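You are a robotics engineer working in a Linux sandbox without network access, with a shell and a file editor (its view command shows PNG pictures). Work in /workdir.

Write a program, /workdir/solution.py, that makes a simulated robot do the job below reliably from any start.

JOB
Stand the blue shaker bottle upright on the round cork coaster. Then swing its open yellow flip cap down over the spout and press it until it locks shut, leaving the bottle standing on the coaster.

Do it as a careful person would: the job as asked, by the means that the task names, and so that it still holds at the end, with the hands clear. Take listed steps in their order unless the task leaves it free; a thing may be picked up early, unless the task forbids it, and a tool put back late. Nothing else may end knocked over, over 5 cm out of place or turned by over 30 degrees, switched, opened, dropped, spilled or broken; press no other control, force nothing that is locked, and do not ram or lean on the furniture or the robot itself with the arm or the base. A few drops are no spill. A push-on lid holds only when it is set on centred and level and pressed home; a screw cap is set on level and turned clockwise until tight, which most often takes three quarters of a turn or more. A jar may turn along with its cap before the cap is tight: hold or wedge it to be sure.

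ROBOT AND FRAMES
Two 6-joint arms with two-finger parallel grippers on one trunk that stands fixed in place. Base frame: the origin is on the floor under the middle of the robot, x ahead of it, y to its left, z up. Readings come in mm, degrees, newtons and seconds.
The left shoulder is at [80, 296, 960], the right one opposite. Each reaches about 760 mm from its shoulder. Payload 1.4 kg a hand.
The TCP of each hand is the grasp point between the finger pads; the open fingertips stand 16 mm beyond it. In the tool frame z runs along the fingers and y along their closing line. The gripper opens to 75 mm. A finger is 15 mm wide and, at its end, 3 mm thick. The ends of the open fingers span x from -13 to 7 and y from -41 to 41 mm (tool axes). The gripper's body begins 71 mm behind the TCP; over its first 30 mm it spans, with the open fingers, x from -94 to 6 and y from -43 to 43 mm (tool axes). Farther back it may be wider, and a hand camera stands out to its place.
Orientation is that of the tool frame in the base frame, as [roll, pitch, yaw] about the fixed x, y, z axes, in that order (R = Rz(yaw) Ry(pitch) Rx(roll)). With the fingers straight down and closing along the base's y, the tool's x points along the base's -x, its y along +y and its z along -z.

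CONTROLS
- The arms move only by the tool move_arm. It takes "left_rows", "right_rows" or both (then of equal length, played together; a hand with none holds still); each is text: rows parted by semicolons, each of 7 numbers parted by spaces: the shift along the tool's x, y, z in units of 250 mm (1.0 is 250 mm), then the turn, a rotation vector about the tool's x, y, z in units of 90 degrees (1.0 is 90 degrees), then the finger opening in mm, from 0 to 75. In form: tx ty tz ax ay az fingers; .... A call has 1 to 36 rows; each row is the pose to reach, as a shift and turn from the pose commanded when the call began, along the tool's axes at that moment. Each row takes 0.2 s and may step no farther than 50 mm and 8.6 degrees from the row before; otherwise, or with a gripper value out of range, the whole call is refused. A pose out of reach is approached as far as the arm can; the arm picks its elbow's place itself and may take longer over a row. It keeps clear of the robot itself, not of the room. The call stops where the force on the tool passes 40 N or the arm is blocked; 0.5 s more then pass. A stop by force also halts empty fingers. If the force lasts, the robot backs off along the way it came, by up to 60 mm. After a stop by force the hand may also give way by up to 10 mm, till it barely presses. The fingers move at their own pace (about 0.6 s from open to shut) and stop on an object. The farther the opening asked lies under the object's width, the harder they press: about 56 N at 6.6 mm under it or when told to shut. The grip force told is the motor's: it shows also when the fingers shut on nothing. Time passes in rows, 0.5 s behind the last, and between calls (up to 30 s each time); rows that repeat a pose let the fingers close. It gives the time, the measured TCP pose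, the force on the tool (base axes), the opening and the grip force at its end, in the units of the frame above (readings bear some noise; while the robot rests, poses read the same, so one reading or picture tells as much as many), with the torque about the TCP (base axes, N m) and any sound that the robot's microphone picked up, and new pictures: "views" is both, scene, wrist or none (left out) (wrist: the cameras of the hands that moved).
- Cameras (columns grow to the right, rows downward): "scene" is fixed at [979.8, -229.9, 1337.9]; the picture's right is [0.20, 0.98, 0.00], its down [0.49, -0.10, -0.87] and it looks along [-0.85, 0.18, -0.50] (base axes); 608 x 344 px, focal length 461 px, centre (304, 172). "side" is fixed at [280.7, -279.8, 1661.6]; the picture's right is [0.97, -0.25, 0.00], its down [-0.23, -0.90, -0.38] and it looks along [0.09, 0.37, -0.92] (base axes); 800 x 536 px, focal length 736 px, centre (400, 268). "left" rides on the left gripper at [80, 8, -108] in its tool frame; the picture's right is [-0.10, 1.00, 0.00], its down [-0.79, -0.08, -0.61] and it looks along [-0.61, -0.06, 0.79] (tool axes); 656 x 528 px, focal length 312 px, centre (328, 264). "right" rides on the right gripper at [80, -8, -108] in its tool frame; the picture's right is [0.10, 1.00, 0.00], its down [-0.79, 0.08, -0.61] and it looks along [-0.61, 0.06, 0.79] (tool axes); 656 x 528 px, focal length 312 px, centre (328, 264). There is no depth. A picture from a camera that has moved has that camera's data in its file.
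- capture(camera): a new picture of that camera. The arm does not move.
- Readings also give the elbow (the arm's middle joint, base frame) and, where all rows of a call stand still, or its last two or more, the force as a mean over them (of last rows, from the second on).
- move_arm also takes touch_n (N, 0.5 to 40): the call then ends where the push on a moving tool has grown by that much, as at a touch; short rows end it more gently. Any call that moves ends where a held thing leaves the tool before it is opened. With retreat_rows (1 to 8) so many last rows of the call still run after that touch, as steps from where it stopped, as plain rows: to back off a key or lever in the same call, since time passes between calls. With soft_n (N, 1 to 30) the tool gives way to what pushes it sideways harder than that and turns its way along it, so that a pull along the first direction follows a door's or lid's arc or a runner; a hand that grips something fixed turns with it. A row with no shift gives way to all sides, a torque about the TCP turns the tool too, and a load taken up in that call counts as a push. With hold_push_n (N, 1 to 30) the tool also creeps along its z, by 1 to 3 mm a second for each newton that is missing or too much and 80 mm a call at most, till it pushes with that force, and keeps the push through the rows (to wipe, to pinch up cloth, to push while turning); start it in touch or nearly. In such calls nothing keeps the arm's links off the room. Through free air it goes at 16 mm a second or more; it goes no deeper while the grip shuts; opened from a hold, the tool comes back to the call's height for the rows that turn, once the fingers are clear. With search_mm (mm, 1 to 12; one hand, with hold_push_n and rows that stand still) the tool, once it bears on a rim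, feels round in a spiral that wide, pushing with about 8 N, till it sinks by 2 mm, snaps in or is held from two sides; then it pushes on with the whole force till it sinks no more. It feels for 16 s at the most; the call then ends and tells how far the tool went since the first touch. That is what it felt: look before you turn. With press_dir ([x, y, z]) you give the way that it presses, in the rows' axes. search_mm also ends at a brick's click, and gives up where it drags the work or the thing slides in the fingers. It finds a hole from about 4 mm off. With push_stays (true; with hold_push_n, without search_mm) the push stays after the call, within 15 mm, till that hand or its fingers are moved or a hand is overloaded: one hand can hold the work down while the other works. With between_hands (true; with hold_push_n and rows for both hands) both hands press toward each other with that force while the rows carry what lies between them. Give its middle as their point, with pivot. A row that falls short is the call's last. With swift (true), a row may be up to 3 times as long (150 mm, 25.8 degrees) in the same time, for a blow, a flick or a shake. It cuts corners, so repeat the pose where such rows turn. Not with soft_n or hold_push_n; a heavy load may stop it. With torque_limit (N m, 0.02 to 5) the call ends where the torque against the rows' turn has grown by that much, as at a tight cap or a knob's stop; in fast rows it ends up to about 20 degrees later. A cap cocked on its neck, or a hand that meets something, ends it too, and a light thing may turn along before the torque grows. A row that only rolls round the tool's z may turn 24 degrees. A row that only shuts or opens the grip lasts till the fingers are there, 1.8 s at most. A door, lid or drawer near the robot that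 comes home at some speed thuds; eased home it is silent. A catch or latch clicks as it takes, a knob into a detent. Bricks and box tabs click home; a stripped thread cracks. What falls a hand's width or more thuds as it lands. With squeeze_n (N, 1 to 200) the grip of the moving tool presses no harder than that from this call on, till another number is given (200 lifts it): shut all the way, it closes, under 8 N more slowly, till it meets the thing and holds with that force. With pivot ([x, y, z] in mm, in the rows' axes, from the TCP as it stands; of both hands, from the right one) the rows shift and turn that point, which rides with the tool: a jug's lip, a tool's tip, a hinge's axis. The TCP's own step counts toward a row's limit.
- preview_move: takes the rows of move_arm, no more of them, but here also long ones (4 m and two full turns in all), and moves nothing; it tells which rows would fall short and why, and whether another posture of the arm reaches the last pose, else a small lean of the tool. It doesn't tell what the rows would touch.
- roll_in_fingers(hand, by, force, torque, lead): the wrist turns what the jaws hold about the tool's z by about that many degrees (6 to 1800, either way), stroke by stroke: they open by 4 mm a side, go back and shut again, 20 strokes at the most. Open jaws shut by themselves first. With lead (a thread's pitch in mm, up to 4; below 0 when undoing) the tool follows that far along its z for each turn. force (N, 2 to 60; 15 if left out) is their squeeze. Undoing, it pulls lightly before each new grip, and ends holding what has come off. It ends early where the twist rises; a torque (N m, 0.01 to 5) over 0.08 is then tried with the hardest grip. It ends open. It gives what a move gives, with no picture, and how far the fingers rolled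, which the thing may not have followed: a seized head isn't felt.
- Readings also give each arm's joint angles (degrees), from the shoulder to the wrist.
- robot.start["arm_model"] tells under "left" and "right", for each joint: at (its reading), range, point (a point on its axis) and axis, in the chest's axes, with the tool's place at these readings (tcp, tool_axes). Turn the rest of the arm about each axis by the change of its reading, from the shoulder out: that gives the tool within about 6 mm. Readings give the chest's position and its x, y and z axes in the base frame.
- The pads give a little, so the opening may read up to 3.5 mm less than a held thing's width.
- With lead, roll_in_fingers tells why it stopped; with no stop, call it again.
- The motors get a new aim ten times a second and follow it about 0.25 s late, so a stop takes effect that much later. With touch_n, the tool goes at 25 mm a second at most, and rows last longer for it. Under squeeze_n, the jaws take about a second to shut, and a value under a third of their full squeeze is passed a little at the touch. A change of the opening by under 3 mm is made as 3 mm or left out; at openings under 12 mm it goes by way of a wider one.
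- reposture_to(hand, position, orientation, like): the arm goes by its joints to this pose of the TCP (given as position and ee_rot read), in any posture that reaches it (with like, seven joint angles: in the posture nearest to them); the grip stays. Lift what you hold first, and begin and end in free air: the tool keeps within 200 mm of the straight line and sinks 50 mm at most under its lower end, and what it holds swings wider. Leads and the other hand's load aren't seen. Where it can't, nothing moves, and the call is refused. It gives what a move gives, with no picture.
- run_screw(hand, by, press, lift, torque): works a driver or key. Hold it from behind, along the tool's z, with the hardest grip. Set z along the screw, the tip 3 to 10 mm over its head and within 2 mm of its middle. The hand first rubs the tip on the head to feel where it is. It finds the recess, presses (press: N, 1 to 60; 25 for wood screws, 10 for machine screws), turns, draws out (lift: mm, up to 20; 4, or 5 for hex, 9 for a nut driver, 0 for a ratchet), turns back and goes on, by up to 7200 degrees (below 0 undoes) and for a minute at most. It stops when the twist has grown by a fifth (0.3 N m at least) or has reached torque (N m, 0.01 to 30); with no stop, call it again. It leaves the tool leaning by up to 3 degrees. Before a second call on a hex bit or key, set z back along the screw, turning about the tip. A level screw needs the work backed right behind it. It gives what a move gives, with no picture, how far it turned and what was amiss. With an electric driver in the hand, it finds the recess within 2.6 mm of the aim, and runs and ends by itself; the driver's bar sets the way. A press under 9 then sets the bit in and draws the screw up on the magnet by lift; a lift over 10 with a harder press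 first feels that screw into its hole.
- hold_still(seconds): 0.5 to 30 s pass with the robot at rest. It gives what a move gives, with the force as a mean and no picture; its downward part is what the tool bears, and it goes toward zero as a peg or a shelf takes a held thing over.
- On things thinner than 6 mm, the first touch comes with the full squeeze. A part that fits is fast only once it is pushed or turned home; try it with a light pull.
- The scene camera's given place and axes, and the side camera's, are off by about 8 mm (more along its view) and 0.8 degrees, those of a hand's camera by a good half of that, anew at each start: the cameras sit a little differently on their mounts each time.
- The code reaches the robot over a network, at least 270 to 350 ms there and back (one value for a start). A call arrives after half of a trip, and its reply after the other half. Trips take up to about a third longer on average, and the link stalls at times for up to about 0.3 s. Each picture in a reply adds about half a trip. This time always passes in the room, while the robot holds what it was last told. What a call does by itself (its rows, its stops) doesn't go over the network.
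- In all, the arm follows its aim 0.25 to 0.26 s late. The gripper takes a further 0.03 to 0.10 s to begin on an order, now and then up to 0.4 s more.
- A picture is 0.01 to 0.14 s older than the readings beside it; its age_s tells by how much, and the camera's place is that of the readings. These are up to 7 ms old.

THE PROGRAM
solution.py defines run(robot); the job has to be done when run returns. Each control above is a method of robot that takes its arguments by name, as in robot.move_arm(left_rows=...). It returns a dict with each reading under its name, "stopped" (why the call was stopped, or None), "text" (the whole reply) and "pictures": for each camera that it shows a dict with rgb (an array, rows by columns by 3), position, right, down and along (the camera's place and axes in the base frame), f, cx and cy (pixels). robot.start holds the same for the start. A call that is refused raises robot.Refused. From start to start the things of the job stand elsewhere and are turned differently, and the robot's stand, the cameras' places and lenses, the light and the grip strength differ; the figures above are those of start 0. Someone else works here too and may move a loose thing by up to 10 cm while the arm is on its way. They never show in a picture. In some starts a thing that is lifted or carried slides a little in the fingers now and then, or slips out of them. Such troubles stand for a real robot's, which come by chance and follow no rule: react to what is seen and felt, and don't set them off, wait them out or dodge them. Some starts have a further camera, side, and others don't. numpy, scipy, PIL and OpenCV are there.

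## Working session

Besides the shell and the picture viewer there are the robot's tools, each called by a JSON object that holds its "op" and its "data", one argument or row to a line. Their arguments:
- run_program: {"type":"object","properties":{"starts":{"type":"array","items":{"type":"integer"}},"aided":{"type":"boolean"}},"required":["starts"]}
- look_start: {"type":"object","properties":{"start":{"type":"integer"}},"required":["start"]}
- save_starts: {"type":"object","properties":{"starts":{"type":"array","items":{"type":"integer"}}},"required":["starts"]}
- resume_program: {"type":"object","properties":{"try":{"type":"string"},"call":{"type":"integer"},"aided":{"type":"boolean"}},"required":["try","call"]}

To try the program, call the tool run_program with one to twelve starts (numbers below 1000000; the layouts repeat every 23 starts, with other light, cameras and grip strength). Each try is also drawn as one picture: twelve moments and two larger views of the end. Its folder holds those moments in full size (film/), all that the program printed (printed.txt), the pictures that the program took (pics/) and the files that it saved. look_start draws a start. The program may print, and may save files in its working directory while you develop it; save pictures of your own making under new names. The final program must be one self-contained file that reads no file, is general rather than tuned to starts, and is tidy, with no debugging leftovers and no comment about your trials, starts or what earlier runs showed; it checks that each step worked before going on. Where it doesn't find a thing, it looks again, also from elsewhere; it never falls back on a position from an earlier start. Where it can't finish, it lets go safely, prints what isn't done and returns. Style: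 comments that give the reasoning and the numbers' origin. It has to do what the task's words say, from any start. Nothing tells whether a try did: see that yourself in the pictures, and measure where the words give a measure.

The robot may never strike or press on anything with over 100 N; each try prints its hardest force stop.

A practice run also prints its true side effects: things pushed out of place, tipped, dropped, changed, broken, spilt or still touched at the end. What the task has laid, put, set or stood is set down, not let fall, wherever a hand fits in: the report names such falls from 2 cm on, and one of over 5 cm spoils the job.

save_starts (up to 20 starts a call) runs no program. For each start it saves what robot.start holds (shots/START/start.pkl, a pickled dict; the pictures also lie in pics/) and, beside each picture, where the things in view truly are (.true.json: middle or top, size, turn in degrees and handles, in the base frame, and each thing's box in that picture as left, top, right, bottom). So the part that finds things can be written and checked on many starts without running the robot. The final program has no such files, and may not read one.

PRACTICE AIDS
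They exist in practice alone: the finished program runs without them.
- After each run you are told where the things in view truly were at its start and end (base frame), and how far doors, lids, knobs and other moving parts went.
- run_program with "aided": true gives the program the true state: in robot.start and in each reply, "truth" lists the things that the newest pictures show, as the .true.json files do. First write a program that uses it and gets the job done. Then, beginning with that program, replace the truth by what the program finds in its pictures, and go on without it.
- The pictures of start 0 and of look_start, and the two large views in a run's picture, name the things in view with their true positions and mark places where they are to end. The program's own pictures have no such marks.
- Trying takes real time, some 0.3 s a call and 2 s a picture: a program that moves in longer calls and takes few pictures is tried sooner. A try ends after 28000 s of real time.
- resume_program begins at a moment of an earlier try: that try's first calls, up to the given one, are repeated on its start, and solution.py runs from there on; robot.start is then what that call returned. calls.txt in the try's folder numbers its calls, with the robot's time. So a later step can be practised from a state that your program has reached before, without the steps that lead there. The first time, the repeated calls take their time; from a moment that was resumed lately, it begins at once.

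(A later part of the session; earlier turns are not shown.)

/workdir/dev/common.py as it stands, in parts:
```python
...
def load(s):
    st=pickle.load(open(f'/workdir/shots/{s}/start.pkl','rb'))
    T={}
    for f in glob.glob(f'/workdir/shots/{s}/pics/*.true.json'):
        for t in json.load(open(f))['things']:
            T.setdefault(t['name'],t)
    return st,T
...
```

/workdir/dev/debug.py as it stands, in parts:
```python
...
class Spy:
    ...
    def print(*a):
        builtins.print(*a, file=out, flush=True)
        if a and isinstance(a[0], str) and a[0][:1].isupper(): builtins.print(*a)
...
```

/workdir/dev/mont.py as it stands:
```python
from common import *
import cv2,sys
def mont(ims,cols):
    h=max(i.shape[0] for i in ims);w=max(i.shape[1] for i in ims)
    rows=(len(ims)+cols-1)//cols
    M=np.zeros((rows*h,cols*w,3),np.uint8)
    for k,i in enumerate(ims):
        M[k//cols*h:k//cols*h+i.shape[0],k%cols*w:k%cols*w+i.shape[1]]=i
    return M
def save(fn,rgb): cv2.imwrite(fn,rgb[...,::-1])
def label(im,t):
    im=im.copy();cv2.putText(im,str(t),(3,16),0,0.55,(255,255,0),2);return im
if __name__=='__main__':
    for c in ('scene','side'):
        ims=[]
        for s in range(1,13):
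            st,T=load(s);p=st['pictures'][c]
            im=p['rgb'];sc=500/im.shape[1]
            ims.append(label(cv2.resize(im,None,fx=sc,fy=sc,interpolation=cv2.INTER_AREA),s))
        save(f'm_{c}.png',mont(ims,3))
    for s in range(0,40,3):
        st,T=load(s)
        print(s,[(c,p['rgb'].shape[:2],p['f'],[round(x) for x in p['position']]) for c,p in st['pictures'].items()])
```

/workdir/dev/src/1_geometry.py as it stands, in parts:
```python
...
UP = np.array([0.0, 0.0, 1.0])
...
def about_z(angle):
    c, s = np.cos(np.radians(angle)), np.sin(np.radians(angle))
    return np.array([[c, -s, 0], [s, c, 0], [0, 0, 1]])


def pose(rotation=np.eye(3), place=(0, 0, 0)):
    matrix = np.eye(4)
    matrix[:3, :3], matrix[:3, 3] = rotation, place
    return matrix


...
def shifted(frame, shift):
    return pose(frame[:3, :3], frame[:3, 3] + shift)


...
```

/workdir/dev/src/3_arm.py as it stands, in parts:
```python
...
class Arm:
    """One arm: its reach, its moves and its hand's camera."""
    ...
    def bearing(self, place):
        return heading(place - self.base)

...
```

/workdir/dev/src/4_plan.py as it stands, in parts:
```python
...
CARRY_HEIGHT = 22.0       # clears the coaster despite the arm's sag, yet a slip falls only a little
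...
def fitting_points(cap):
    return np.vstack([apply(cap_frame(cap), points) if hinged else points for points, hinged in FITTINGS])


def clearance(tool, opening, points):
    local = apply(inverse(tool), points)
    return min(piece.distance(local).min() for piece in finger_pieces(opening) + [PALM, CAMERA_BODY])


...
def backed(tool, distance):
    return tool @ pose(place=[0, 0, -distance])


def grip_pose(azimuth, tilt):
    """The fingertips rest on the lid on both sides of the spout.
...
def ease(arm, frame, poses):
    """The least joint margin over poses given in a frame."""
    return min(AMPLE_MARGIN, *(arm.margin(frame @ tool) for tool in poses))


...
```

```bash
cd /workdir/dev; cat src/5_job.py; cat debug.py
```

```text
# ------------------------------------------------------------------- the job

WORK_MIDDLE = np.array([500.0, 0.0, TABLE_GUESS])
SAFE_HEIGHT = BOTTLE_TOP + 30
ON_COASTER = 13.0   # the foot may be 17 mm off centre and still stand wholly on the cork
WELL_CENTRED = 7.0  # aimed at before letting go


def fuse(measures):
    """Mean of (place, sight line) pairs; a camera is far surer across its sight line than along it."""
    weights = [np.eye(3) - 0.9 * np.outer(line, line) / (line @ line) for _, line in measures]
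    return np.linalg.solve(sum(weights), sum(w @ place for w, (place, _) in zip(weights, measures)))


class Job:
    """What is known of the things, and the steps that work on them."""

    def __init__(self, robot):
        self.robot = robot
        self.arm = Arm(robot, "right")
        self.fixed = [name for name in ("scene", "side") if name in robot.start["pictures"]]
        self.bottle, self.cap = None, CAP_OPEN
        self.coaster = None  # middle of its underside
        self.offset = None   # level vector from the bottle's foot to the coaster's middle
        self.in_hand = None  # the bottle in the tool frame, while it is held
        self.locked = False

    # -------------------------------------------------------------- looking

    def fixed_views(self):
        return [View(self.robot.capture(camera=name)["pictures"][name]) for name in self.fixed]

    def survey(self):
        """Find both things afresh."""
        bottles, coasters, offsets = [], [], []
        for view in self.fixed_views() + [self.arm.look()]:
            bottle = None
            if self.bottle is not None:
                bottle = find_bottle(view, upright(self.bottle), self.cap, 45, tilt_sigma=3, yaw_sigma=8)
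            bottle = bottle or spot_bottle(view, TABLE_GUESS, self.cap)
            if bottle:
                bottles.append((bottle, view))
            coaster = find_coaster(view, pose(place=WORK_MIDDLE), 450, 10,
                                   placed(BOTTLE, bottle.frame, bottle.cap) if bottle else (), least=0.4)
            if coaster:
                coasters.append((coaster.frame[:3, 3], coaster.frame[:3, 3] - view.eye))
            if bottle and coaster:
                offsets.append(self.offset_in(view, bottle, coaster.frame[:3, 3], COASTER_HEIGHT, 1))
        if not bottles or not coasters:
            raise Mishap("the bottle or the coaster is not to be seen")
        best = max((bottle for bottle, _ in bottles), key=merit)
        foot = fuse([(bottle.frame[:3, 3], bottle.frame[:3, 3] - view.eye) for bottle, view in bottles])
        self.bottle, self.cap = pose(upright(best.frame)[:3, :3], foot), best.cap
        self.coaster = fuse(coasters)
        offsets = [offset for offset in offsets if offset]
        self.offset = (fuse(offsets) if offsets else self.coaster - foot) * [1, 1, 0]
        print("survey", foot, self.coaster, self.offset, [o[0] for o in offsets])

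    def offset_in(self, view, bottle, coaster, height, sigma):
        """(vector from the foot to the coaster, sight line) in one view, or None.

        The foot's height over the table, known to `sigma`, settles the coaster's distance.
        """
        foot, line = bottle.frame[:3, 3], coaster - view.eye
        guess = view.eye + line * (foot[2] - height - view.eye[2]) / line[2]
        found = find_coaster(view, pose(place=guess), 140, sigma,
                             placed(BOTTLE, bottle.frame, bottle.cap), least=0.35)
        return found and (found.frame[:3, 3] - foot, foot - view.eye)

    def offset_while_held(self, height, sigma):
        offsets = []
        for view in self.fixed_views():
            bottle = find_bottle(view, self.bottle, self.cap, 50, yaw_sigma=6)
            offsets.append(bottle and self.offset_in(view, bottle, self.coaster, height, sigma))
        offsets = [offset for offset in offsets if offset]
        print("offsets", [o[0] for o in offsets])
        return fuse(offsets) if offsets else None

    def sight(self, reach=20.0, **priors):
        """Refit the bottle in the working hand's camera; returns how far it was from the guess."""
        view = self.arm.look()
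        found = (find_bottle(view, self.bottle, self.cap, reach, yaw_sigma=5, **priors)
                 or find_bottle(view, self.bottle, self.cap, 130, **priors))
        if not found:
            raise Mishap("the bottle is not where it was")
        moved = length(apply(found.frame, HINGE) - apply(self.bottle, HINGE))
        self.bottle, self.cap = found.frame, found.cap
        return moved

    def confirm(self, **priors):
        if self.sight(**priors) > 15:
            raise Mishap("the bottle has moved")

    # --------------------------------------------------------------- moving

    def go(self, *tools, **options):
        """Move through poses given in the bottle's frame."""
        stopped = self.arm.move(*[self.bottle @ tool for tool in tools], **options)
        if stopped:
            raise Mishap(f"the arm was stopped: {stopped}")

    def tip_error(self, tool):
        """From the fingertips to where a pose would have them, in the bottle's frame."""
        return apply(tool, FINGER_TIP) - apply(inverse(self.bottle) @ self.arm.tool, FINGER_TIP)

    def prepare(self):
        self.arm.calibrate(View(self.robot.start["pictures"]["right"]))
        left = Arm(self.robot, "left")
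        left.move(shifted(left.tool, [-40, 0, 100]), pose(hand_axes(-15, 25), left.base + [180, 30, 80]))
        self.arm.move(shifted(self.arm.tool, [-50, -20, 120]))

    def stand_back(self):
        self.arm.move(overlook_pose(self.arm, self.bottle[:3, 3]), opening=75.0, step=20, swing=5)

    # ------------------------------------------------------ onto the coaster

    def move_bottle(self):
        azimuth, tilt, _ = plan_carry(self.arm, self.bottle, self.cap, self.coaster)
        self.go(look_pose(azimuth, tilt), opening=75.0)
        self.sight(60)
        azimuth, tilt, yaw = plan_carry(self.arm, self.bottle, self.cap, self.coaster)
        print("plan", azimuth, tilt, yaw)
        self.grasp(azimuth, tilt)
        self.carry(yaw)
        self.set_down()
        self.release(azimuth, tilt)

    def grasp(self, azimuth, tilt):
        grip = grip_pose(azimuth, tilt)
        self.go(look_pose(azimuth, tilt), shifted(backed(grip, 55), UP * 15), opening=APPROACH_OPENING,
                step=15, swing=4)
        self.confirm()
        hover = shifted(grip, UP * 16)
        for _ in range(4):
            self.go(hover, step=8, swing=2)
            self.confirm()
            print("hover", self.tip_error(hover))
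            if length(self.tip_error(hover)[:2]) < 3.5:
                break
        for _ in range(5):
            self.go(shifted(grip, -UP * 3), step=3, swing=1)
            self.confirm()
            error = self.tip_error(grip) @ about_z(azimuth)
            print("down", error)
            if error[2] > -2.0 and abs(error[0]) < 2.5 and abs(error[1]) < 4:
                break
        self.arm.set_fingers(0)
        self.confirm()
        print("gripped", self.tip_error(grip) @ about_z(azimuth))
        self.in_hand = inverse(self.arm.tool) @ self.bottle
        self.check_hold()

    def holds(self):
        return 19 < self.arm.width < 26

    def check_hold(self):
        if not self.holds():
            raise Mishap("the spout is not in the fingers")

    def lead(self, *frames, **options):
        """Move the held bottle through poses."""
        stopped = self.arm.move(*[frame @ inverse(self.in_hand) for frame in frames], **options)
        self.bottle = self.arm.tool @ self.in_hand
        if stopped:
            raise Mishap(f"the arm was stopped: {stopped}")
        self.check_hold()

    def lift(self, target):
        """The arm sags under the load, so the rest is asked for until the bottle is up."""
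        for _ in range(5):
            self.lead(target, step=5, swing=1.5)
            if self.bottle[2, 3] > target[2, 3] - 4:
                break

    def carry(self, yaw):
        first = shifted(self.bottle, UP * CARRY_HEIGHT)
        self.lift(first)
        self.confirm()
        last = pose(about_z(yaw), [*self.coaster[:2], first[2, 3]])
        stages = int(length(last[:3, 3] - first[:3, 3]) / 70) + 1
        for stage in range(1, stages + 1):
            self.lead(between(first, last, stage / stages), step=8, swing=3)
        self.confirm()
        self.in_hand = inverse(self.arm.tool) @ self.bottle

    def lower(self, target):
        """Lower over a place until the bottle stands: the tool then no longer follows.

        Two stalled steps hand the weight over. Before the tool has begun to sink, friction
        alone can swallow three.
        """
        first, stalls = self.bottle[2, 3], 0
        for _ in range(20):
            before = self.bottle[2, 3]
            self.lead(pose(target[:3, :3], [*target[:2, 3], before - 5]), step=2.5, swing=1)
            stalls = stalls + 1 if before - self.bottle[2, 3] < 1.2 else 0
            if stalls >= (2 if first - self.bottle[2, 3] > 5 else 5):
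                return
        raise Mishap("the bottle does not come to stand")

    def set_down(self):
        offset = self.offset_while_held(CARRY_HEIGHT, 6)
        target = shifted(upright(self.bottle), 0 if offset is None else offset * [1, 1, 0])
        self.lead(target, step=5, swing=1)
        self.lower(target)
        for _ in range(2):
            offset = self.offset_while_held(COASTER_HEIGHT, 1)
            if offset is None or length(offset[:2]) < WELL_CENTRED:
                break
            self.lift(shifted(self.bottle, UP * 13))
            target = shifted(upright(self.bottle), offset * [1, 1, 0])
            self.lead(target, step=4, swing=1)
            self.lower(target)

    def release(self, azimuth, tilt):
        self.arm.set_fingers(APPROACH_OPENING)
        self.in_hand = None
        grip = grip_pose(azimuth, tilt)
        self.go(shifted(grip, UP * 25), step=5)
        self.go(shifted(backed(grip, 55), UP * 22), look_pose(azimuth, tilt), step=15, swing=4)

    # -------------------------------------------------------------- the cap

    def swing_cap(self):
        _, azimuth, tilt = plan_swing(self.arm, self.bottle, self.cap)
        print("swing", azimuth, tilt)
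        self.go(look_pose(azimuth, tilt), opening=0.0)
        self.sight(60)
        path = swing_path(azimuth, tilt, self.cap)
        self.go(path[0], path[1], step=8, swing=3)
        self.confirm()
        for first in range(2, len(path), 3):
            self.go(*path[first:first + 3], step=4)
            print("swing err", self.tip_error(path[first:first + 3][-1]))
        self.go(shifted(backed(path[-1], 45), UP * 15), step=8)
        self.cap = 15.0
        self.confirm(cap_sigma=20)

    def press_cap(self):
        azimuth, tilt = plan_press(self.arm, self.bottle)
        print("press", azimuth, tilt)
        contact = press_pose(azimuth, tilt, self.cap)
        clear = shifted(backed(contact, 40), UP * 5)
        self.go(clear, opening=0.0, step=10, swing=4)
        self.sight(40)
        self.go(shifted(contact, UP * 10), step=5)
        self.confirm()
        target = self.bottle @ contact
        for _ in range(30):
            target[2, 3] = self.arm.tool[2, 3] - 5
            stopped = self.arm.move(target, step=2.5, swing=1)
            print("press err", self.tip_error(contact), turn_of(self.arm.tool[:3, :3] @ target[:3, :3].T))
            self.locked = "click" in self.arm.reply["text"]
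            if stopped or self.locked or self.arm.force[2] > 32:
                break
        self.cap = 0.0 if self.locked else 7.0
        for _ in range(30):
            target[2, 3] = self.arm.tool[2, 3] + 8
            self.arm.move(target, step=4, swing=1)
            if self.tip_error(contact)[2] < 0:
                break
        self.go(clear, step=10)
        self.confirm(cap_sigma=20)

    def let_go(self):
        """Set down what is held and draw the hand out the way it came."""
        if self.in_hand is not None and self.holds():
            try:
                self.lower(upright(self.bottle))
            except Mishap:
                pass
            self.arm.set_fingers(APPROACH_OPENING)
        self.in_hand = None
        missing = TABLE_GUESS + SAFE_HEIGHT - self.arm.tool[2, 3]
        if missing > 15:
            out = shifted(backed(self.arm.tool, min(missing, 60)), UP * 15)
            self.arm.move(out, pose(out[:3, :3], [*out[:2, 3], TABLE_GUESS + SAFE_HEIGHT]), step=8)


def run(robot):
    job = Job(robot)
    job.prepare()
    for _ in range(8):
        try:
            job.survey()
            if length(job.offset) > ON_COASTER:
                job.move_bottle()
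            elif job.cap > 25:
                job.swing_cap()
                job.press_cap()
            elif not job.locked:
                job.press_cap()
            else:
                print("DONE")
                return
        except Mishap as mishap:
            print("MISHAP", mishap)
            job.let_go()
        job.stand_back()


# ---- development only
import pickle, time as _time
np.set_printoptions(suppress=True, precision=1, linewidth=170)
LOG = []
def _truth(r):
    t = r.get('truth')
    if not t: return {}
    return {x['name']: x for x in (t['things'] if isinstance(t, dict) else t)}
def tline(r):
    T = _truth(r); o = ''
    if 'shaker bottle' in T:
        b = T['shaker bottle']; o += ' B%s tilt%s yaw%s' % (b['centre'], b['tilt'], b['yaw'])
    if 'shaker lid' in T: o += ' L%s' % T['shaker lid']['centre']
    if 'flip cap' in T: o += ' cap%s' % T['flip cap']['now']
    if 'coaster' in T: o += ' C%s' % T['coaster']['centre']
    return o.replace('.0', '')
class Spy:
    def __init__(s, robot): s.r = robot; s.start = robot.start; s.Refused = robot.Refused; s.n = 0; s.last = robot.start
    def __getattr__(s, name):
        def call(**kw):
            r = getattr(s.r, name)(**kw); s.n += 1; s.last = r
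            LOG.append((name, s.n, kw, r))
            if name in ('move_arm', 'hold_still'):
                h = 'left' if 'left_rows' in kw else 'right'
                extra = [l for l in r['text'].split('\n') if not l.startswith(('clock', 'left', 'right', 'chest'))]
                print('#%d t%.0f %s p%s F%s w%.1f' % (s.n, r['clock'], h[0], np.array(r[h + '_position']), np.array(r[h + '_wrist_force']), r[h + '_gripper_width']), r['stopped'] or '', ' | '.join(extra), tline(r))
            return r
        return call
def _wrap(name):
    inner = globals()[name]
    def outer(view, *a, **k):
        s = inner(view, *a, **k)
        LOG.append((name, view.rgb, view.frame.copy(), view.focal, view.centre, view.hidden.copy(), [x if not isinstance(x, list) else None for x in a], {q: v for q, v in k.items() if q != 'in_front'}, None if s is None else tuple(s)))
        print('  ', len(LOG) - 1, name, 'none' if s is None else '%s yaw %.0f lean %.1f cap %.1f q %.2f %.2f' % (s.frame[:3, 3], heading(s.frame[:3, 0]), lean(s.frame), s.cap, s.edges, s.colours))
        return s
    globals()[name] = outer
_wrap('find_bottle'); _wrap('find_coaster')
_vinit = View.__init__
def _vi(self, picture):
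    _vinit(self, picture); self.rgb = picture['rgb']
View.__init__ = _vi
_run = run
def run(robot):
    import builtins
    global print
    out = open('trace.txt', 'w')
    def print(*a):
        builtins.print(*a, file=out, flush=True)
        if a and isinstance(a[0], str) and a[0][:1].isupper(): builtins.print(*a)
    try: _run(Spy(robot))
    finally: pickle.dump(LOG, open('log.pkl', 'wb'))
```

```bash
cd /workdir/dev; cat t7.py; cat lib.py; cat common.py; cat data.py; cat sl.py; ls ../; ls ../shots | head -50; ls ../runs 2>/dev/null
```

```text
from lib import *
class R: pass
for s in range(23):
    st,T=load(s);r=R();r.start=st;a=Arm(r,'right')
    b=T['shaker bottle'];B=pose(about_z(b['yaw']-90),[*b['centre'][:2],705]);C=np.array([*T['coaster']['centre'][:2],705.])
    t=time.time()
    try: az,tilt,yaw=plan_carry(a,B,120,C)
    except Failed as e: print(s,e);continue
    g=grip_pose(az,tilt);S=pose(about_z(yaw),C+UP*6);sw=plan_swing(a,S,120)
    print(s,B[:2,3],C[:2],'az',az,'tilt',tilt,'rel pick %.0f place %.0f'%(wrap(b['yaw']-90+az-a.bearing(B[:3,3])),wrap(yaw+az-a.bearing(C))),'m %.0f %.0f look %.0f'%(a.margin(B@g),a.margin(S@g),a.margin(B@look_pose(az,tilt))),'room %.0f'%min(clearance(backed(g,k),40.,fitting_points(120)) for k in (0,20,45,70)),'swing %.0f'%sw[0],sw[1:],'rel %.0f'%wrap(yaw+sw[1]-a.bearing(C)),'%.1fs'%(time.time()-t))
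import glob,time
from mont import *
for f in sorted(glob.glob('/workdir/dev/src/[0-9]*.py')): exec(compile(open(f).read(),f,'exec'))
np.set_printoptions(suppress=True,precision=1,linewidth=170)
def overlay(pic,view,s=None,co=None,size=300,span=330):
    c3=apply(s.frame,[0,0,135]) if s else co.frame[:3,3]
    k=size/(span*view.focal/view.depth(c3));c=view.project(c3)
    A=np.array([[k,0,size/2-k*c[0]],[0,k,size/2-k*c[1]]])
    o=cv2.warpAffine(pic['rgb'],A,(size,size),flags=cv2.INTER_CUBIC);o=(255*(o/255.)**.7).astype(np.uint8)
    for sol,col in ((placed(BOTTLE,s.frame,s.cap) if s else None,(255,0,0)),([(COASTER,co.frame)] if co else None,(0,255,0))):
        if sol:
            for u in outline(view,sol)[1]@A[:,:2].T+A[:,2]:
                x,y=int(round(u[0])),int(round(u[1]))
                if 0<=x<size and 0<=y<size: o[y,x]=col
    return o
import pickle, json, glob, os, numpy as np
def load(s):
    st=pickle.load(open(f'/workdir/shots/{s}/start.pkl','rb'))
    T={}
    for f in glob.glob(f'/workdir/shots/{s}/pics/*.true.json'):
        for t in json.load(open(f))['things']:
            T.setdefault(t['name'],t)
    return st,T
def starts():
    return sorted(int(x) for x in os.listdir('/workdir/shots'))
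# collects wrist/fixed pictures with the guesses used and the truth
from sl import *
def tr(r):
    t=r.get('truth') or []
    return {x['name']:x for x in (t['things'] if isinstance(t,dict) else t)}
def collect(runs):
    D=[]
    for run in runs:
        L=getlog(run);cam={};T={};seen={}
        for k,e in enumerate(L):
            if not e[0].startswith('find'):
                T={**T,**tr(e[3])}
                if e[0]=='capture': cam[id(e[3]['pictures'][e[2]['camera']]['rgb'])]=(e[2]['camera'],T)
            elif e[0]=='find_bottle' and id(e[1]) in cam:
                if id(e[1]) not in seen:
                    seen[id(e[1])]=d=dict(run=run,k=k,e=e,cam=cam[id(e[1])][0],T=cam[id(e[1])][1],fit=None);D.append(d)
                if e[-1] and seen[id(e[1])]['fit'] is None: seen[id(e[1])]['fit']=Sighting(*e[-1])
    return D
# overlays of the fits in a run: sl.py RUN [indices] [size]
from lib import *
import sys
def mkview(e):
    F=e[2];v=View({'rgb':e[1],'right':F[:3,0],'down':F[:3,1],'along':F[:3,2],'position':F[:3,3],'f':e[3],'cx':e[4][0],'cy':e[4][1]});v.hidden=e[5];return v
def getlog(run): return pickle.load(open(sorted(glob.glob(f'/workdir/runs/{run}*'))[0]+'/log.pkl','rb'))
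if __name__=='__main__':
    L=getlog(sys.argv[1]);ims=[]
    idx=[int(i) for i in sys.argv[2].split(',')] if len(sys.argv)>2 and sys.argv[2]!='all' else range(len(L))
    size=int(sys.argv[3]) if len(sys.argv)>3 else 400
    for k in idx:
        e=L[k]
        if not e[0].startswith('find'): continue
        v=mkview(e);s=Sighting(*e[-1]) if e[-1] else None
        fr=s.frame if s else e[6][0]
        isb=e[0]=='find_bottle'
        c3=apply(fr,[0,0,(185 if v.depth(apply(fr,[0,0,185]))<200 else 135) if isb else 20]);span=150 if v.depth(c3)<200 else 330 if isb else 220
        kk=size/(span*v.focal/v.depth(c3));c=v.project(c3)
        if v.frame[2,1]>0 or e[3]<380: kk=-kk
        A=np.array([[kk,0,size/2-kk*c[0]],[0,kk,size/2-kk*c[1]]])
        o=cv2.warpAffine(e[1],A,(size,size),flags=cv2.INTER_CUBIC);o=(255*(o/255.)**.7).astype(np.uint8)
        if s:
            for u in outline(v,placed(BOTTLE,s.frame,s.cap) if isb else [(COASTER,s.frame)])[1]@A[:,:2].T+A[:,2]:
                x,y=int(round(u[0])),int(round(u[1]))
                if 0<=x<size and 0<=y<size: o[y,x]=(255,0,0) if isb else (0,255,0)
        ims.append(label(o,f'{k} '+('%.2f %.2f c%.0f'%(s.edges,s.colours,s.cap) if s else 'none')))
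    save('/workdir/dev/m.png',mont(ims,min(len(ims),max(1,1650//size))))
dev
pics
runs
shots
solution.py
start0
0
1
10
11
12
13
14
15
16
17
18
19
2
20
21
22
23
24
25
26
27
28
29
3
30
31
32
33
34
35
36
37
38
39
4
5
6
7
8
9
003_start1
004_start1
005_start0
006_start2
007_start0
008_start0
009_start0
010_start1
010_start14
010_start2
010_start21
010_start5
010_start8
```

```bash
cd /workdir/dev; sed -i 's/except Failed/except Mishap/' t7.py; OMP_NUM_THREADS=1 python t7.py; cat > t9.py <<'E'
from lib import *
class R: pass
for s in (1,15):
    st,T=load(s);r=R();r.start=st;a=Arm(r,'right');l=Arm(r,'left')
    b=T['shaker bottle'];B=pose(about_z(b['yaw']-90),[*b['centre'][:2],705]);C=np.array([*T['coaster']['centre'][:2],705.])
    print(s,B[:3,3],b['yaw']-90,a.bearing(B[:3,3]),a.base,C, a.limits, a.links)
    F=fitting_points(120)
    for az in range(-90,91,10):
        o=''
        for tilt in (25,35,45,55,65,75):
            g=grip_pose(az,tilt);poses=[g, shifted(g, UP * CARRY_HEIGHT), backed(g, 70)]
            room=min(clearance(backed(g,k),40.,F) for k in (0,20,45,70))
            o+='  | %4.0f %4.0f r%3.0f'%(ease(a,B,poses),ease(l,B,poses),room)
        print('%4d'%az,o)
E
OMP_NUM_THREADS=1 python t9.py
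```

```text
0 [ 491. -150.] [313. -25.] az 120 tilt 55 rel pick -35 place 28 m 33 34 look 20 room 16 swing 20 (45, 50) rel -47 2.2s
1 the arm cannot reach both the bottle and the coaster
2 [ 704. -129.] [371. 120.] az 140 tilt 55 rel pick -24 place 42 m 24 26 look 39 room 17 swing 16 (60, 60) rel -38 1.4s
3 [621. -76.] [400.  54.] az 130 tilt 55 rel pick -49 place 39 m 24 28 look 17 room 16 swing 20 (45, 50) rel -46 1.8s
4 [ 564. -136.] [412. 101.] az 250 tilt 55 rel pick 41 place -39 m 29 29 look 19 room 16 swing 20 (-30, 50) rel 41 1.8s
5 [583. -17.] [450. 165.] az 100 tilt 55 rel pick 24 place 35 m 43 27 look 37 room 18 swing 20 (45, 50) rel -20 1.3s
6 [ 576. -165.] [434. 113.] az 270 tilt 55 rel pick -30 place -48 m 37 23 look 28 room 16 swing 20 (0, 50) rel 42 1.5s
7 [517.  22.] [379. -37.] az 120 tilt 55 rel pick -31 place 35 m 38 28 look 28 room 16 swing 20 (45, 50) rel -40 1.5s
8 [ 581. -108.] [568.  39.] az 90 tilt 55 rel pick 31 place 26 m 36 33 look 28 room 16 swing 20 (45, 50) rel -19 0.9s
9 [ 559. -194.] [502. -33.] az 120 tilt 55 rel pick -23 place 44 m 45 25 look 35 room 16 swing 20 (45, 50) rel -31 1.2s
10 [ 654. -122.] [369.  79.] az 120 tilt 55 rel pick 7 place 39 m 46 27 look 58 room 16 swing 20 (45, 50) rel -36 0.9s
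11 [ 594. -209.] [482.   6.] az 120 tilt 55 rel pick 4 place 39 m 61 28 look 53 room 16 swing 20 (45, 50) rel -36 1.0s
12 [564. -15.] [330. 159.] az 120 tilt 55 rel pick 30 place 45 m 37 24 look 30 room 16 swing 20 (45, 50) rel -30 1.0s
13 [ 631. -111.] [460. -88.] az 250 tilt 55 rel pick 50 place -18 m 23 46 look 14 room 16 swing 20 (-45, 50) rel 47 1.4s
14 [713. -72.] [507.  35.] az 270 tilt 65 rel pick 7 place -22 m 29 40 look 58 room 16 swing 20 (-30, 50) rel 38 1.0s
15 [ 608. -153.] [407.  88.] az 60 tilt 55 rel pick 46 place 12 m 25 54 look 17 room 6 swing 20 (45, 50) rel -3 1.0s
16 [639. -78.] [412. -45.] az 130 tilt 55 rel pick 4 place 34 m 48 30 look 63 room 16 swing 20 (45, 50) rel -51 1.2s
17 [ 493. -149.] [363.  84.] az 270 tilt 55 rel pick -38 place -37 m 28 30 look 18 room 16 swing 20 (-15, 50) rel 38 0.9s
18 [564. -34.] [474.  66.] az 240 tilt 55 rel pick 48 place -41 m 24 27 look 16 room 15 swing 20 (-45, 50) rel 34 1.3s
19 [649. -71.] [403. -38.] az 270 tilt 55 rel pick 5 place -7 m 39 45 look 62 room 16 swing 20 (-45, 50) rel 38 1.2s
20 [ 701. -218.] [361. -54.] az 220 tilt 55 rel pick 29 place -29 m 31 33 look 33 room 17 swing 17 (-60, 50) rel 51 1.2s
21 [ 646. -133.] [366. 206.] az 90 tilt 55 rel pick 35 place 31 m 25 36 look 26 room 16 swing 20 (45, 50) rel -14 1.0s
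22 [603. -98.] [456. 169.] az 90 tilt 55 rel pick -6 place 25 m 59 32 look 59 room 16 swing 20 (45, 50) rel -20 1.2s
1 [616. -98. 705.] 19.0 19.966556614933022 [  60.  -300.   960.1] [355. -51. 705.] [[ -88.  118.]
 [   2.  175.]
 [ -88.   88.]
 [   2.  178.]
 [-118.  118.]] [264.  252.2  73.9]
 -90   | -162 -168 r 17  | -167 -132 r 16  | -174  -97 r 16  | -183  -63 r 16  | -196  -30 r 16  | -211   14 r 16
 -80   | -146 -162 r 13  | -142 -122 r 13  | -140  -83 r 12  | -142  -46 r 12  | -148    7 r 12  | -162   20 r 12
 -70   | -131 -158 r 13  | -117 -115 r 12  | -105  -73 r  9  |  -96  -34 r  7  |  -91   17 r  5  |  -94   20 r  5
 -60   | -116 -155 r 11  |  -92 -111 r  7  |  -70  -68 r  7  |  -50  -28 r  6  |  -30   20 r  3  |   -5   20 r -1
 -50   | -102 -155 r 12  |  -73 -110 r  7  |  -46  -67 r -1  |   -2  -27 r -1  |   10   20 r  1  |    2   20 r -2
 -40   |  -92 -156 r 14  |  -59 -113 r  7  |  -26  -71 r -2  |   20  -31 r -8  |   18   20 r -8  |   12   20 r -8
 -30   |  -86 -160 r 13  |  -47 -119 r 10  |    8  -79 r -0  |   20  -41 r-12  |   20   12 r-13  |   20   20 r -9
 -20   |  -81 -165 r 11  |  -39 -128 r 14  |   17  -91 r  4  |   20  -56 r -9  |   20   -8 r-15  |   20   20 r-13
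 -10   |  -77 -172 r  9  |  -34 -140 r 13  |   20 -108 r  7  |   20  -76 r -8  |   20  -45 r-15  |   20   -0 r-15
   0   |  -76 -181 r  9  |  -32 -155 r 13  |   20 -129 r  8  |   20 -102 r -7  |   20  -75 r-15  |   20  -48 r-15
  10   |  -77 -195 r  9  |  -33 -173 r 13  |   20 -153 r  6  |   20 -134 r -8  |   20 -114 r-15  |   20  -93 r-15
  20   |  -80 -211 r 11  |  -38 -198 r 14  |   18 -188 r  3  |   20 -180 r -9  |   20 -175 r-15  |   20 -177 r-13
  30   |  -84 -227 r 13  |  -46 -224 r 10  |   10 -223 r  0  |   20 -226 r-12  |   20 -233 r-13  |   20 -248 r -9
  40   |  -91 -242 r 14  |  -56 -249 r  7  |   -9 -257 r -2  |   20 -268 r -7  |   20 -282 r -9  |   14 -298 r -9
  50   | -100 -257 r 12  |  -70 -273 r  7  |  -42 -288 r  1  |    5 -305 r -0  |   11 -322 r -1  |    3 -338 r -3
  60   | -113 -271 r 11  |  -88 -294 r  7  |  -65 -316 r  7  |  -43 -336 r  6  |   -4 -356 r  4  |   -4 -373 r -1
  70   | -128 -284 r 12  | -112 -313 r 11  |  -99 -339 r 10  |  -87 -363 r  7  |  -80 -386 r  5  |  -78 -404 r  5
  80   | -143 -295 r 13  | -138 -329 r 13  | -134 -359 r 12  | -133 -386 r 12  | -138 -410 r 12  | -151 -430 r 12
  90   | -159 -304 r 17  | -162 -342 r 16  | -168 -375 r 16  | -176 -405 r 16  | -188 -431 r 16  | -203 -451 r 16
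15 [ 608. -153.  705.] 1.0 14.996472763216772 [  60.  -299.8  959.9] [407.  88. 705.] [[ -88.  118.]
 [   2.  175.]
 [ -88.   88.]
 [   2.  178.]
 [-118.  118.]] [264.  252.2  74. ]
 -90   | -158 -208 r 17  | -173 -180 r 16  | -189 -152 r 16  | -205 -124 r 16  | -222  -96 r 16  | -238  -69 r 16
 -80   | -143 -200 r 13  | -151 -166 r 13  | -160 -133 r 12  | -171 -100 r 12  | -185  -68 r 12  | -199  -41 r 12
 -70   | -128 -193 r 13  | -127 -155 r 12  | -127 -117 r  9  | -131  -81 r  7  | -140  -47 r  5  | -154   -2 r  5
 -60   | -113 -188 r 11  | -102 -146 r  7  |  -93 -106 r  7  |  -87  -68 r  6  |  -86  -32 r  3  |  -95   14 r -1
 -50   |  -98 -185 r 12  |  -77 -141 r  7  |  -58  -99 r -1  |  -40  -60 r -1  |  -25   -9 r  1  |   -7   20 r -2
 -40   |  -83 -184 r 14  |  -54 -140 r  7  |  -29  -97 r -2  |   13  -57 r -8  |    8   -3 r -8  |   -1   20 r -8
 -30   |  -71 -185 r 13  |  -39 -141 r 10  |   10  -99 r -0  |   20  -59 r-12  |   15   -8 r-13  |    8   20 r -9
 -20   |  -64 -188 r 11  |  -27 -146 r 14  |   20 -105 r  4  |   20  -67 r -9  |   20  -31 r-15  |   19   15 r-13
 -10   |  -59 -193 r  9  |   -1 -154 r 13  |   20 -116 r  7  |   20  -80 r -8  |   20  -45 r-15  |   20   -0 r-15
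   0   |  -55 -199 r  9  |    6 -165 r 13  |   20 -131 r  8  |   20  -98 r -7  |   20  -66 r-15  |   20  -38 r-15
  10   |  -53 -207 r  9  |    9 -179 r 13  |   20 -150 r  6  |   20 -122 r -8  |   20  -93 r-15  |   20  -66 r-15
  20   |  -54 -219 r 11  |    8 -195 r 14  |   20 -173 r  3  |   20 -151 r -9  |   20 -127 r-15  |   20 -101 r-13
  30   |  -56 -234 r 13  |    4 -218 r 10  |   20 -203 r  0  |   20 -190 r-12  |   20 -179 r-13  |   20 -171 r -9
  40   |  -60 -250 r 14  |   -5 -243 r  7  |   20 -239 r -2  |   20 -237 r -7  |   20 -240 r -9  |   20 -252 r -9
  50   |  -66 -266 r 12  |  -31 -269 r  7  |   19 -274 r  1  |   20 -281 r -0  |   20 -293 r -1  |   16 -309 r -3
  60   |  -74 -281 r 11  |  -44 -293 r  7  |    4 -306 r  7  |   20 -321 r  6  |   13 -337 r  4  |    5 -353 r -1
  70   |  -88 -296 r 12  |  -60 -316 r 11  |  -36 -335 r 10  |    5 -355 r  7  |    6 -374 r  5  |   -3 -391 r  5
  80   | -102 -309 r 13  |  -84 -336 r 13  |  -68 -361 r 12  |  -54 -384 r 12  |  -44 -405 r 12  |  -38 -423 r 12
  90   | -117 -320 r 17  | -109 -353 r 16  | -103 -382 r 16  | -101 -408 r 16  | -103 -432 r 16  | -115 -451 r 16
```

```bash
cd /workdir/dev; cat t1.py; ls ../shots/1/pics; cat ../shots/1/pics/000_side.true.json 2>/dev/null | head -c 2500; ls ../runs/010_start2; head -c 5000 ../runs/010_start2/trace.txt
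```

```text
from lib import *
import sys
bad=[];E=[];t0=time.time()
for s in starts():
    st,T=load(s);b=T['shaker bottle'];B=pose(about_z(b['yaw']-90),b['centre'][:2]+[705]);C=np.array(T['coaster']['centre'])-[0,0,3]
    o=f'{s:2d}'
    for c in('scene','side'):
        p=st['pictures'][c];v=View(p);f=spot_bottle(v,705,120);k=find_coaster(v,pose(place=[500,0,705]),450,10)
        if f:
            e=apply(f.frame,LID_MIDDLE)-apply(B,LID_MIDDLE);y=wrap(heading(f.frame[:3,0])-b['yaw']+90)
            o+=f' | {c} B {e[0]:3.0f} {e[1]:3.0f} {e[2]:3.0f} y{y:4.0f} e{f.edges:.2f} c{f.colours:.2f}'
        else: o+=f' | {c} B none'+' '*25
        if k: o+=f' C {length((k.frame[:3,3]-C)[:2]):3.0f} e{k.edges:.2f} c{k.colours:.2f}'
        else: o+=' C none'+' '*11
        if not f or abs(y)>12: bad.append(label(overlay(p,v,f or Sighting(B,120,0,0),size=250),f'{s} {c} B'))
        if not k or length((k.frame[:3,3]-C)[:2])>45: bad.append(label(overlay(p,v,None,k or Sighting(pose(place=C),0,0,0),size=250),f'{s} {c} C'))
    print(o)
print(time.time()-t0)
if bad: save('m.png',mont(bad[:30],6))
000_left.json
000_left.png
000_left.true.json
000_right.json
000_right.png
000_right.true.json
000_scene.json
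000_scene.png
000_scene.true.json
000_side.json
000_side.png
000_side.true.json
{"time_s": 0.0, "things": [{"name": "shaker bottle", "centre": [616.0, -98.0, 789.0], "size": [87.0, 87.0, 168.0], "yaw": 109.0, "tilt": 0, "foot_top_z": [705.0, 873.0], "box": [303, 174, 349, 236]}, {"name": "coaster", "centre": [355.0, -51.0, 708.0], "size": [100.0, 100.0, 6.0], "yaw": 158.0, "tilt": 0, "foot_top_z": [705.0, 711.0], "box": [390, 293, 441, 344]}, {"name": "flip cap", "centre": [571.0, -114.0, 930.0], "handles": [[557.0, -119.0, 956.0]], "moves": "turns", "axis": [0.33, -0.95, 0.0], "pivot": [592.0, -106.0, 901.0], "now": 120.0, "shut_open": [0.0, 140.0], "box": [327, 168, 352, 190]}, {"name": "carry loop", "centre": [573.0, -113.0, 907.0], "moves": "turns", "axis": [0.33, -0.95, 0.0], "pivot": [592.0, -106.0, 901.0], "now": 80.0, "shut_open": [0.0, 95.0], "box": [327, 173, 351, 196]}, {"name": "pothos in a red pot", "centre": [547.0, 389.0, 884.0], "size": [391.0, 365.0, 343.0], "yaw": -45.0, "tilt": 0, "foot_top_z": [713.0, 1056.0], "box": [0, 310, 260, 536]}, {"name": "shaker lid", "centre": [616.0, -98.0, 881.0], "size": [97.0, 97.0, 50.0], "yaw": 109.0, "tilt": 0, "foot_top_z": [856.0, 906.0], "box": [293, 161, 349, 215]}, {"name": "first walnut drawer", "centre": [175.0, 223.0, 622.0], "handles": [[56.0, 104.0, 639.0]], "moves": "slides", "axis": [-0.71, -0.71, 0.0], "now": 0.0, "shut_open": [0.0, 270.0]}, {"name": "plant saucer", "centre": [555.0, 400.0, 714.0], "size": [156.0, 152.0, 18.0], "yaw": -45.0, "tilt": 0, "foot_top_z": [705.0, 723.0]}, {"name": "second walnut drawer", "centre": [610.0, -213.0, 622.0], "handles": [[491.0, -332.0, 639.0]], "moves": "slides", "axis": [-0.71, -0.71, 0.0], "now": 0.0, "shut_open": [0.0, 270.0], "box": [445, 168, 452, 219]}, {"name":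 "dark cloth", "centre": [394.0, 602.0, 721.0], "corners": [[433.0, 700.0, 710.0], [323.0, 619.0, 706.0], [369.0, 525.0, 721.0], [510.0, 566.0, 706.0]], "top_z": 754.0, "own_corners": [[365.0, 601.0, 706.0], [369.0, 525.0, 721.0], [510.0, 566.0, 706.0], [407.0, 672.0, 706.0]], "lies_open": 0.37}]}calls.txt
film
film.png
log.pkl
pics
printed.txt
solution.py
trace.txt
#1 t3 l p[ 241.4  330.4 1040.9] F[ 1.3 -0.2 -0.2] w74.9    B[704, -129, 789] tilt0 yaw-59 L[704, -129, 881] cap120 C[371, 120, 708]
#2 t5 r p[ 347.7 -319.6 1000.7] F[-0.4  0.3 -1.7] w74.9    B[704, -129, 789] tilt0 yaw-59 L[704, -129, 881] cap120 C[371, 120, 708]
   5 find_bottle [ 695.3 -138.   712.5] yaw -149 lean 0.9 cap 122.2 q 0.74 0.92
   6 find_bottle none
   7 find_coaster none
   8 find_bottle [ 703.1 -135.2  706.1] yaw -151 lean 0.9 cap 122.9 q 0.75 0.91
   9 find_bottle [ 702.9 -135.1  706.4] yaw -151 lean 0.9 cap 122.9 q 0.75 0.91
   10 find_coaster [372.6 120.1 695.7] yaw 0 lean 0.0 cap 0.0 q 1.00 1.00
   11 find_coaster [371.6 119.3 699.9] yaw 0 lean 0.0 cap 0.0 q 1.00 1.00
   12 find_coaster none
survey [ 698.8 -135.7  709.6] [372.6 120.1 695.7] [-331.4  254.5   -0. ] [array([-331.4,  254.5,   -6.2])]
#6 t17 r p[ 557.7 -109.3 1012.7] F[2.1 1.6 1.7] w74.9    B[704, -129, 789] tilt0 yaw-59 L[704, -129, 881] cap120 C[371, 120, 708]
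   15 find_bottle [ 695.6 -129.7  697.5] yaw -147 lean 2.7 cap 122.5 q 0.75 0.85
plan 130 65 315
#8 t22 r p[ 629.8 -120.1  940.9] F[-5.3 -2.5  1.4] w40.0    B[704, -129, 789] tilt0 yaw-59 L[704, -129, 881] cap120 C[371, 120, 708]
   18 find_bottle [ 698.6 -134.2  698.6] yaw -147 lean 3.0 cap 121.1 q 0.67 0.51
#10 t26 r p[ 686.1 -137.   919.1] F[-7.9 -2.6 -0.2] w40.0    B[704, -129, 789] tilt0 yaw-59 L[704, -129, 881] cap120 C[371, 120, 708]
   21 find_bottle [ 698.4 -136.5  700.3] yaw -146 lean 3.2 cap 118.0 q 0.73 0.58
hover [ 4.9  2.7 -1.1]
#12 t28 r p[ 686.9 -140.8  916.8] F[3.  1.4 1. ] w40.0    B[704, -129, 789] tilt0 yaw-59 L[704, -129, 881] cap120 C[371, 120, 708]
   24 find_bottle [ 700.4 -137.7  700.6] yaw -147 lean 2.9 cap 119.6 q 0.73 0.54
hover [ 3.6 -1.2  1.7]
#14 t31 r p[ 681.  -142.9  905.4] F[11.8  4.2 -0.5] w40.0    B[704, -129, 789] tilt0 yaw-59 L[704, -129, 881] cap120 C[371, 120, 708]
   27 find_bottle [ 701.7 -136.5  701.2] yaw -149 lean 2.7 cap 122.0 q 0.71 0.50
hover [-3.3 -0.9 14.2]
#16 t34 r p[ 682.3 -143.5  909.7] F[-5.3 -2.  -0.1] w40.0    B[704, -129, 789] tilt0 yaw-59 L[704, -129, 881] cap120 C[371, 120, 708]
   30 find_bottle none
   31 find_bottle none
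MISHAP the bottle is not where it was
#18 t41 r p[ 632.4 -123.2  990.3] F[ 5.6  2.1 -0.3] w40.0    B[704, -129, 789] tilt0 yaw-59 L[704, -129, 881] cap120 C[371, 120, 708]
#19 t44 r p[ 476.1 -192.6  997.1] F[ 0.3 -0.5 -2.3] w74.9    B[704, -129, 789] tilt0 yaw-59 L[704, -129, 881] cap120 C[371, 120, 708]
   37 find_bottle [ 695.1 -138.   712.6] yaw -148 lean 1.0 cap 122.1 q 0.74 0.92
   38 find_coaster [366.4 128.  698. ] yaw 0 lean 0.0 cap 0.0 q 0.69 1.00
   39 find_coaster [366.8 120.9 706.5] yaw 0 lean 0.0 cap 0.0 q 0.69 1.00
   40 find_bottle [ 702.9 -136.7  706.1] yaw -152 lean 1.4 cap 122.6 q 0.68 0.91
   41 find_coaster [372.9 120.3 694.4] yaw 0 lean 0.0 cap 0.0 q 1.00 1.00
   42 find_coaster [371.7 119.3 699.8] yaw 0 lean 0.0 cap 0.0 q 1.00 1.00
   43 find_bottle [ 696.4 -117.5  697.1] yaw -146 lean 1.3 cap 125.7 q 0.75 0.87
   44 find_coaster none
survey [ 698.3 -129.4  702.8] [368.8 121.2 702.9] [-330.2  257.    -0. ] [array([-328.4,  258.9,   -6.1]), array([-331.2,  256. ,   -6.2])]
#23 t52 r p[ 571.   -61.4 1010.7] F[-5.7 -7.  -2.7] w74.9    B[704, -129, 789] tilt0 yaw-59 L[704, -129, 881] cap120 C[371, 120, 708]
   47 find_bottle [ 695.5 -130.2  695.7] yaw -148 lean 2.6 cap 118.8 q 0.73 0.91
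plan 150 55 315
#25 t58 r p[ 633.2 -140.3  945.8] F[-6.2 -0.9 -1. ] w40.0    B[704, -129, 789] tilt0 yaw-59 L[704, -129, 881] cap120 C[371, 120, 708]
   50 find_bottle none
   51 find_bottle none
MISHAP the bottle is not where it was
#27 t64 r p[ 593.8 -142.8  989.6] F[-4.1 -2.5 -3.3] w40.0    B[704, -129, 789] tilt0 yaw-59 L[704, -129, 881] cap120 C[371, 120, 708]
#28 t66 r p[ 472.5 -187.5  995.5] F[2.3 2.1 0.3] w74.9    B[704, -129, 789] tilt0 yaw-59 L[704, -129, 881] cap120 C[371, 120, 708]
   57 find_bottle [ 695.1 -137.9  712.6] yaw -148 lean 1.0 cap 121.9 q 0.74 0.92
   58 find_coaster [366.5 126.2 699.9] yaw 0 lean 0.0 cap 0.0 q 0.61 1.00
   59 find_coaster [366.8 120.5 706.5] yaw 0 lean 0.0 cap 0.0 q 0.62 1.00
   60 find_bottle [ 701.9 -137.   707.1] yaw -152 lean 1.5 cap 121.9 q 0.67 0.91
   61 find_coaster [372.8 120.1 694.8] yaw 0 lean 0.0 cap 0.0 q 1.00 1.00
   62 find_coaster [371.4 119.1 700.9] yaw 0 lean 0.0 cap 0.0 q 1.00 1.00
   63 find_bottle [ 697.1 -117.7  697.1] yaw -147 lean 1.1 cap 128.1 q 0.77 0.85
   64 find_coaster none
survey [ 698.1 -129.6  703.2] [368.8 120.7 703.5] [-329.7  256.9   -0. ] [array([-328.3,  258.5,   -6.1]), array([-330.4,  256. ,   -6.2])]
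#32 t74 r p[ 571.7  -62.5 1006.8] F[3.  1.6 1.4] w74.9    B[704, -129, 789] tilt0 yaw-59 L[704, -129, 881] cap120 C[371, 120, 708]
   67 find_bottle [ 698.4 -130.5  695.4] yaw -148 lean 1.7 cap 119.5 q 0.70 0.91
plan 140 55 315
#34 t80 r p[ 632.  -132.5  947. ] F[-6.5 -3.2  0.6] w40.0    B[704, -129, 789] tilt0 yaw-59 L[704, -129, 881] cap120 C[371, 120, 708]
   70 find_bottle [ 700.9 -136.   699.3] yaw -147 le
```

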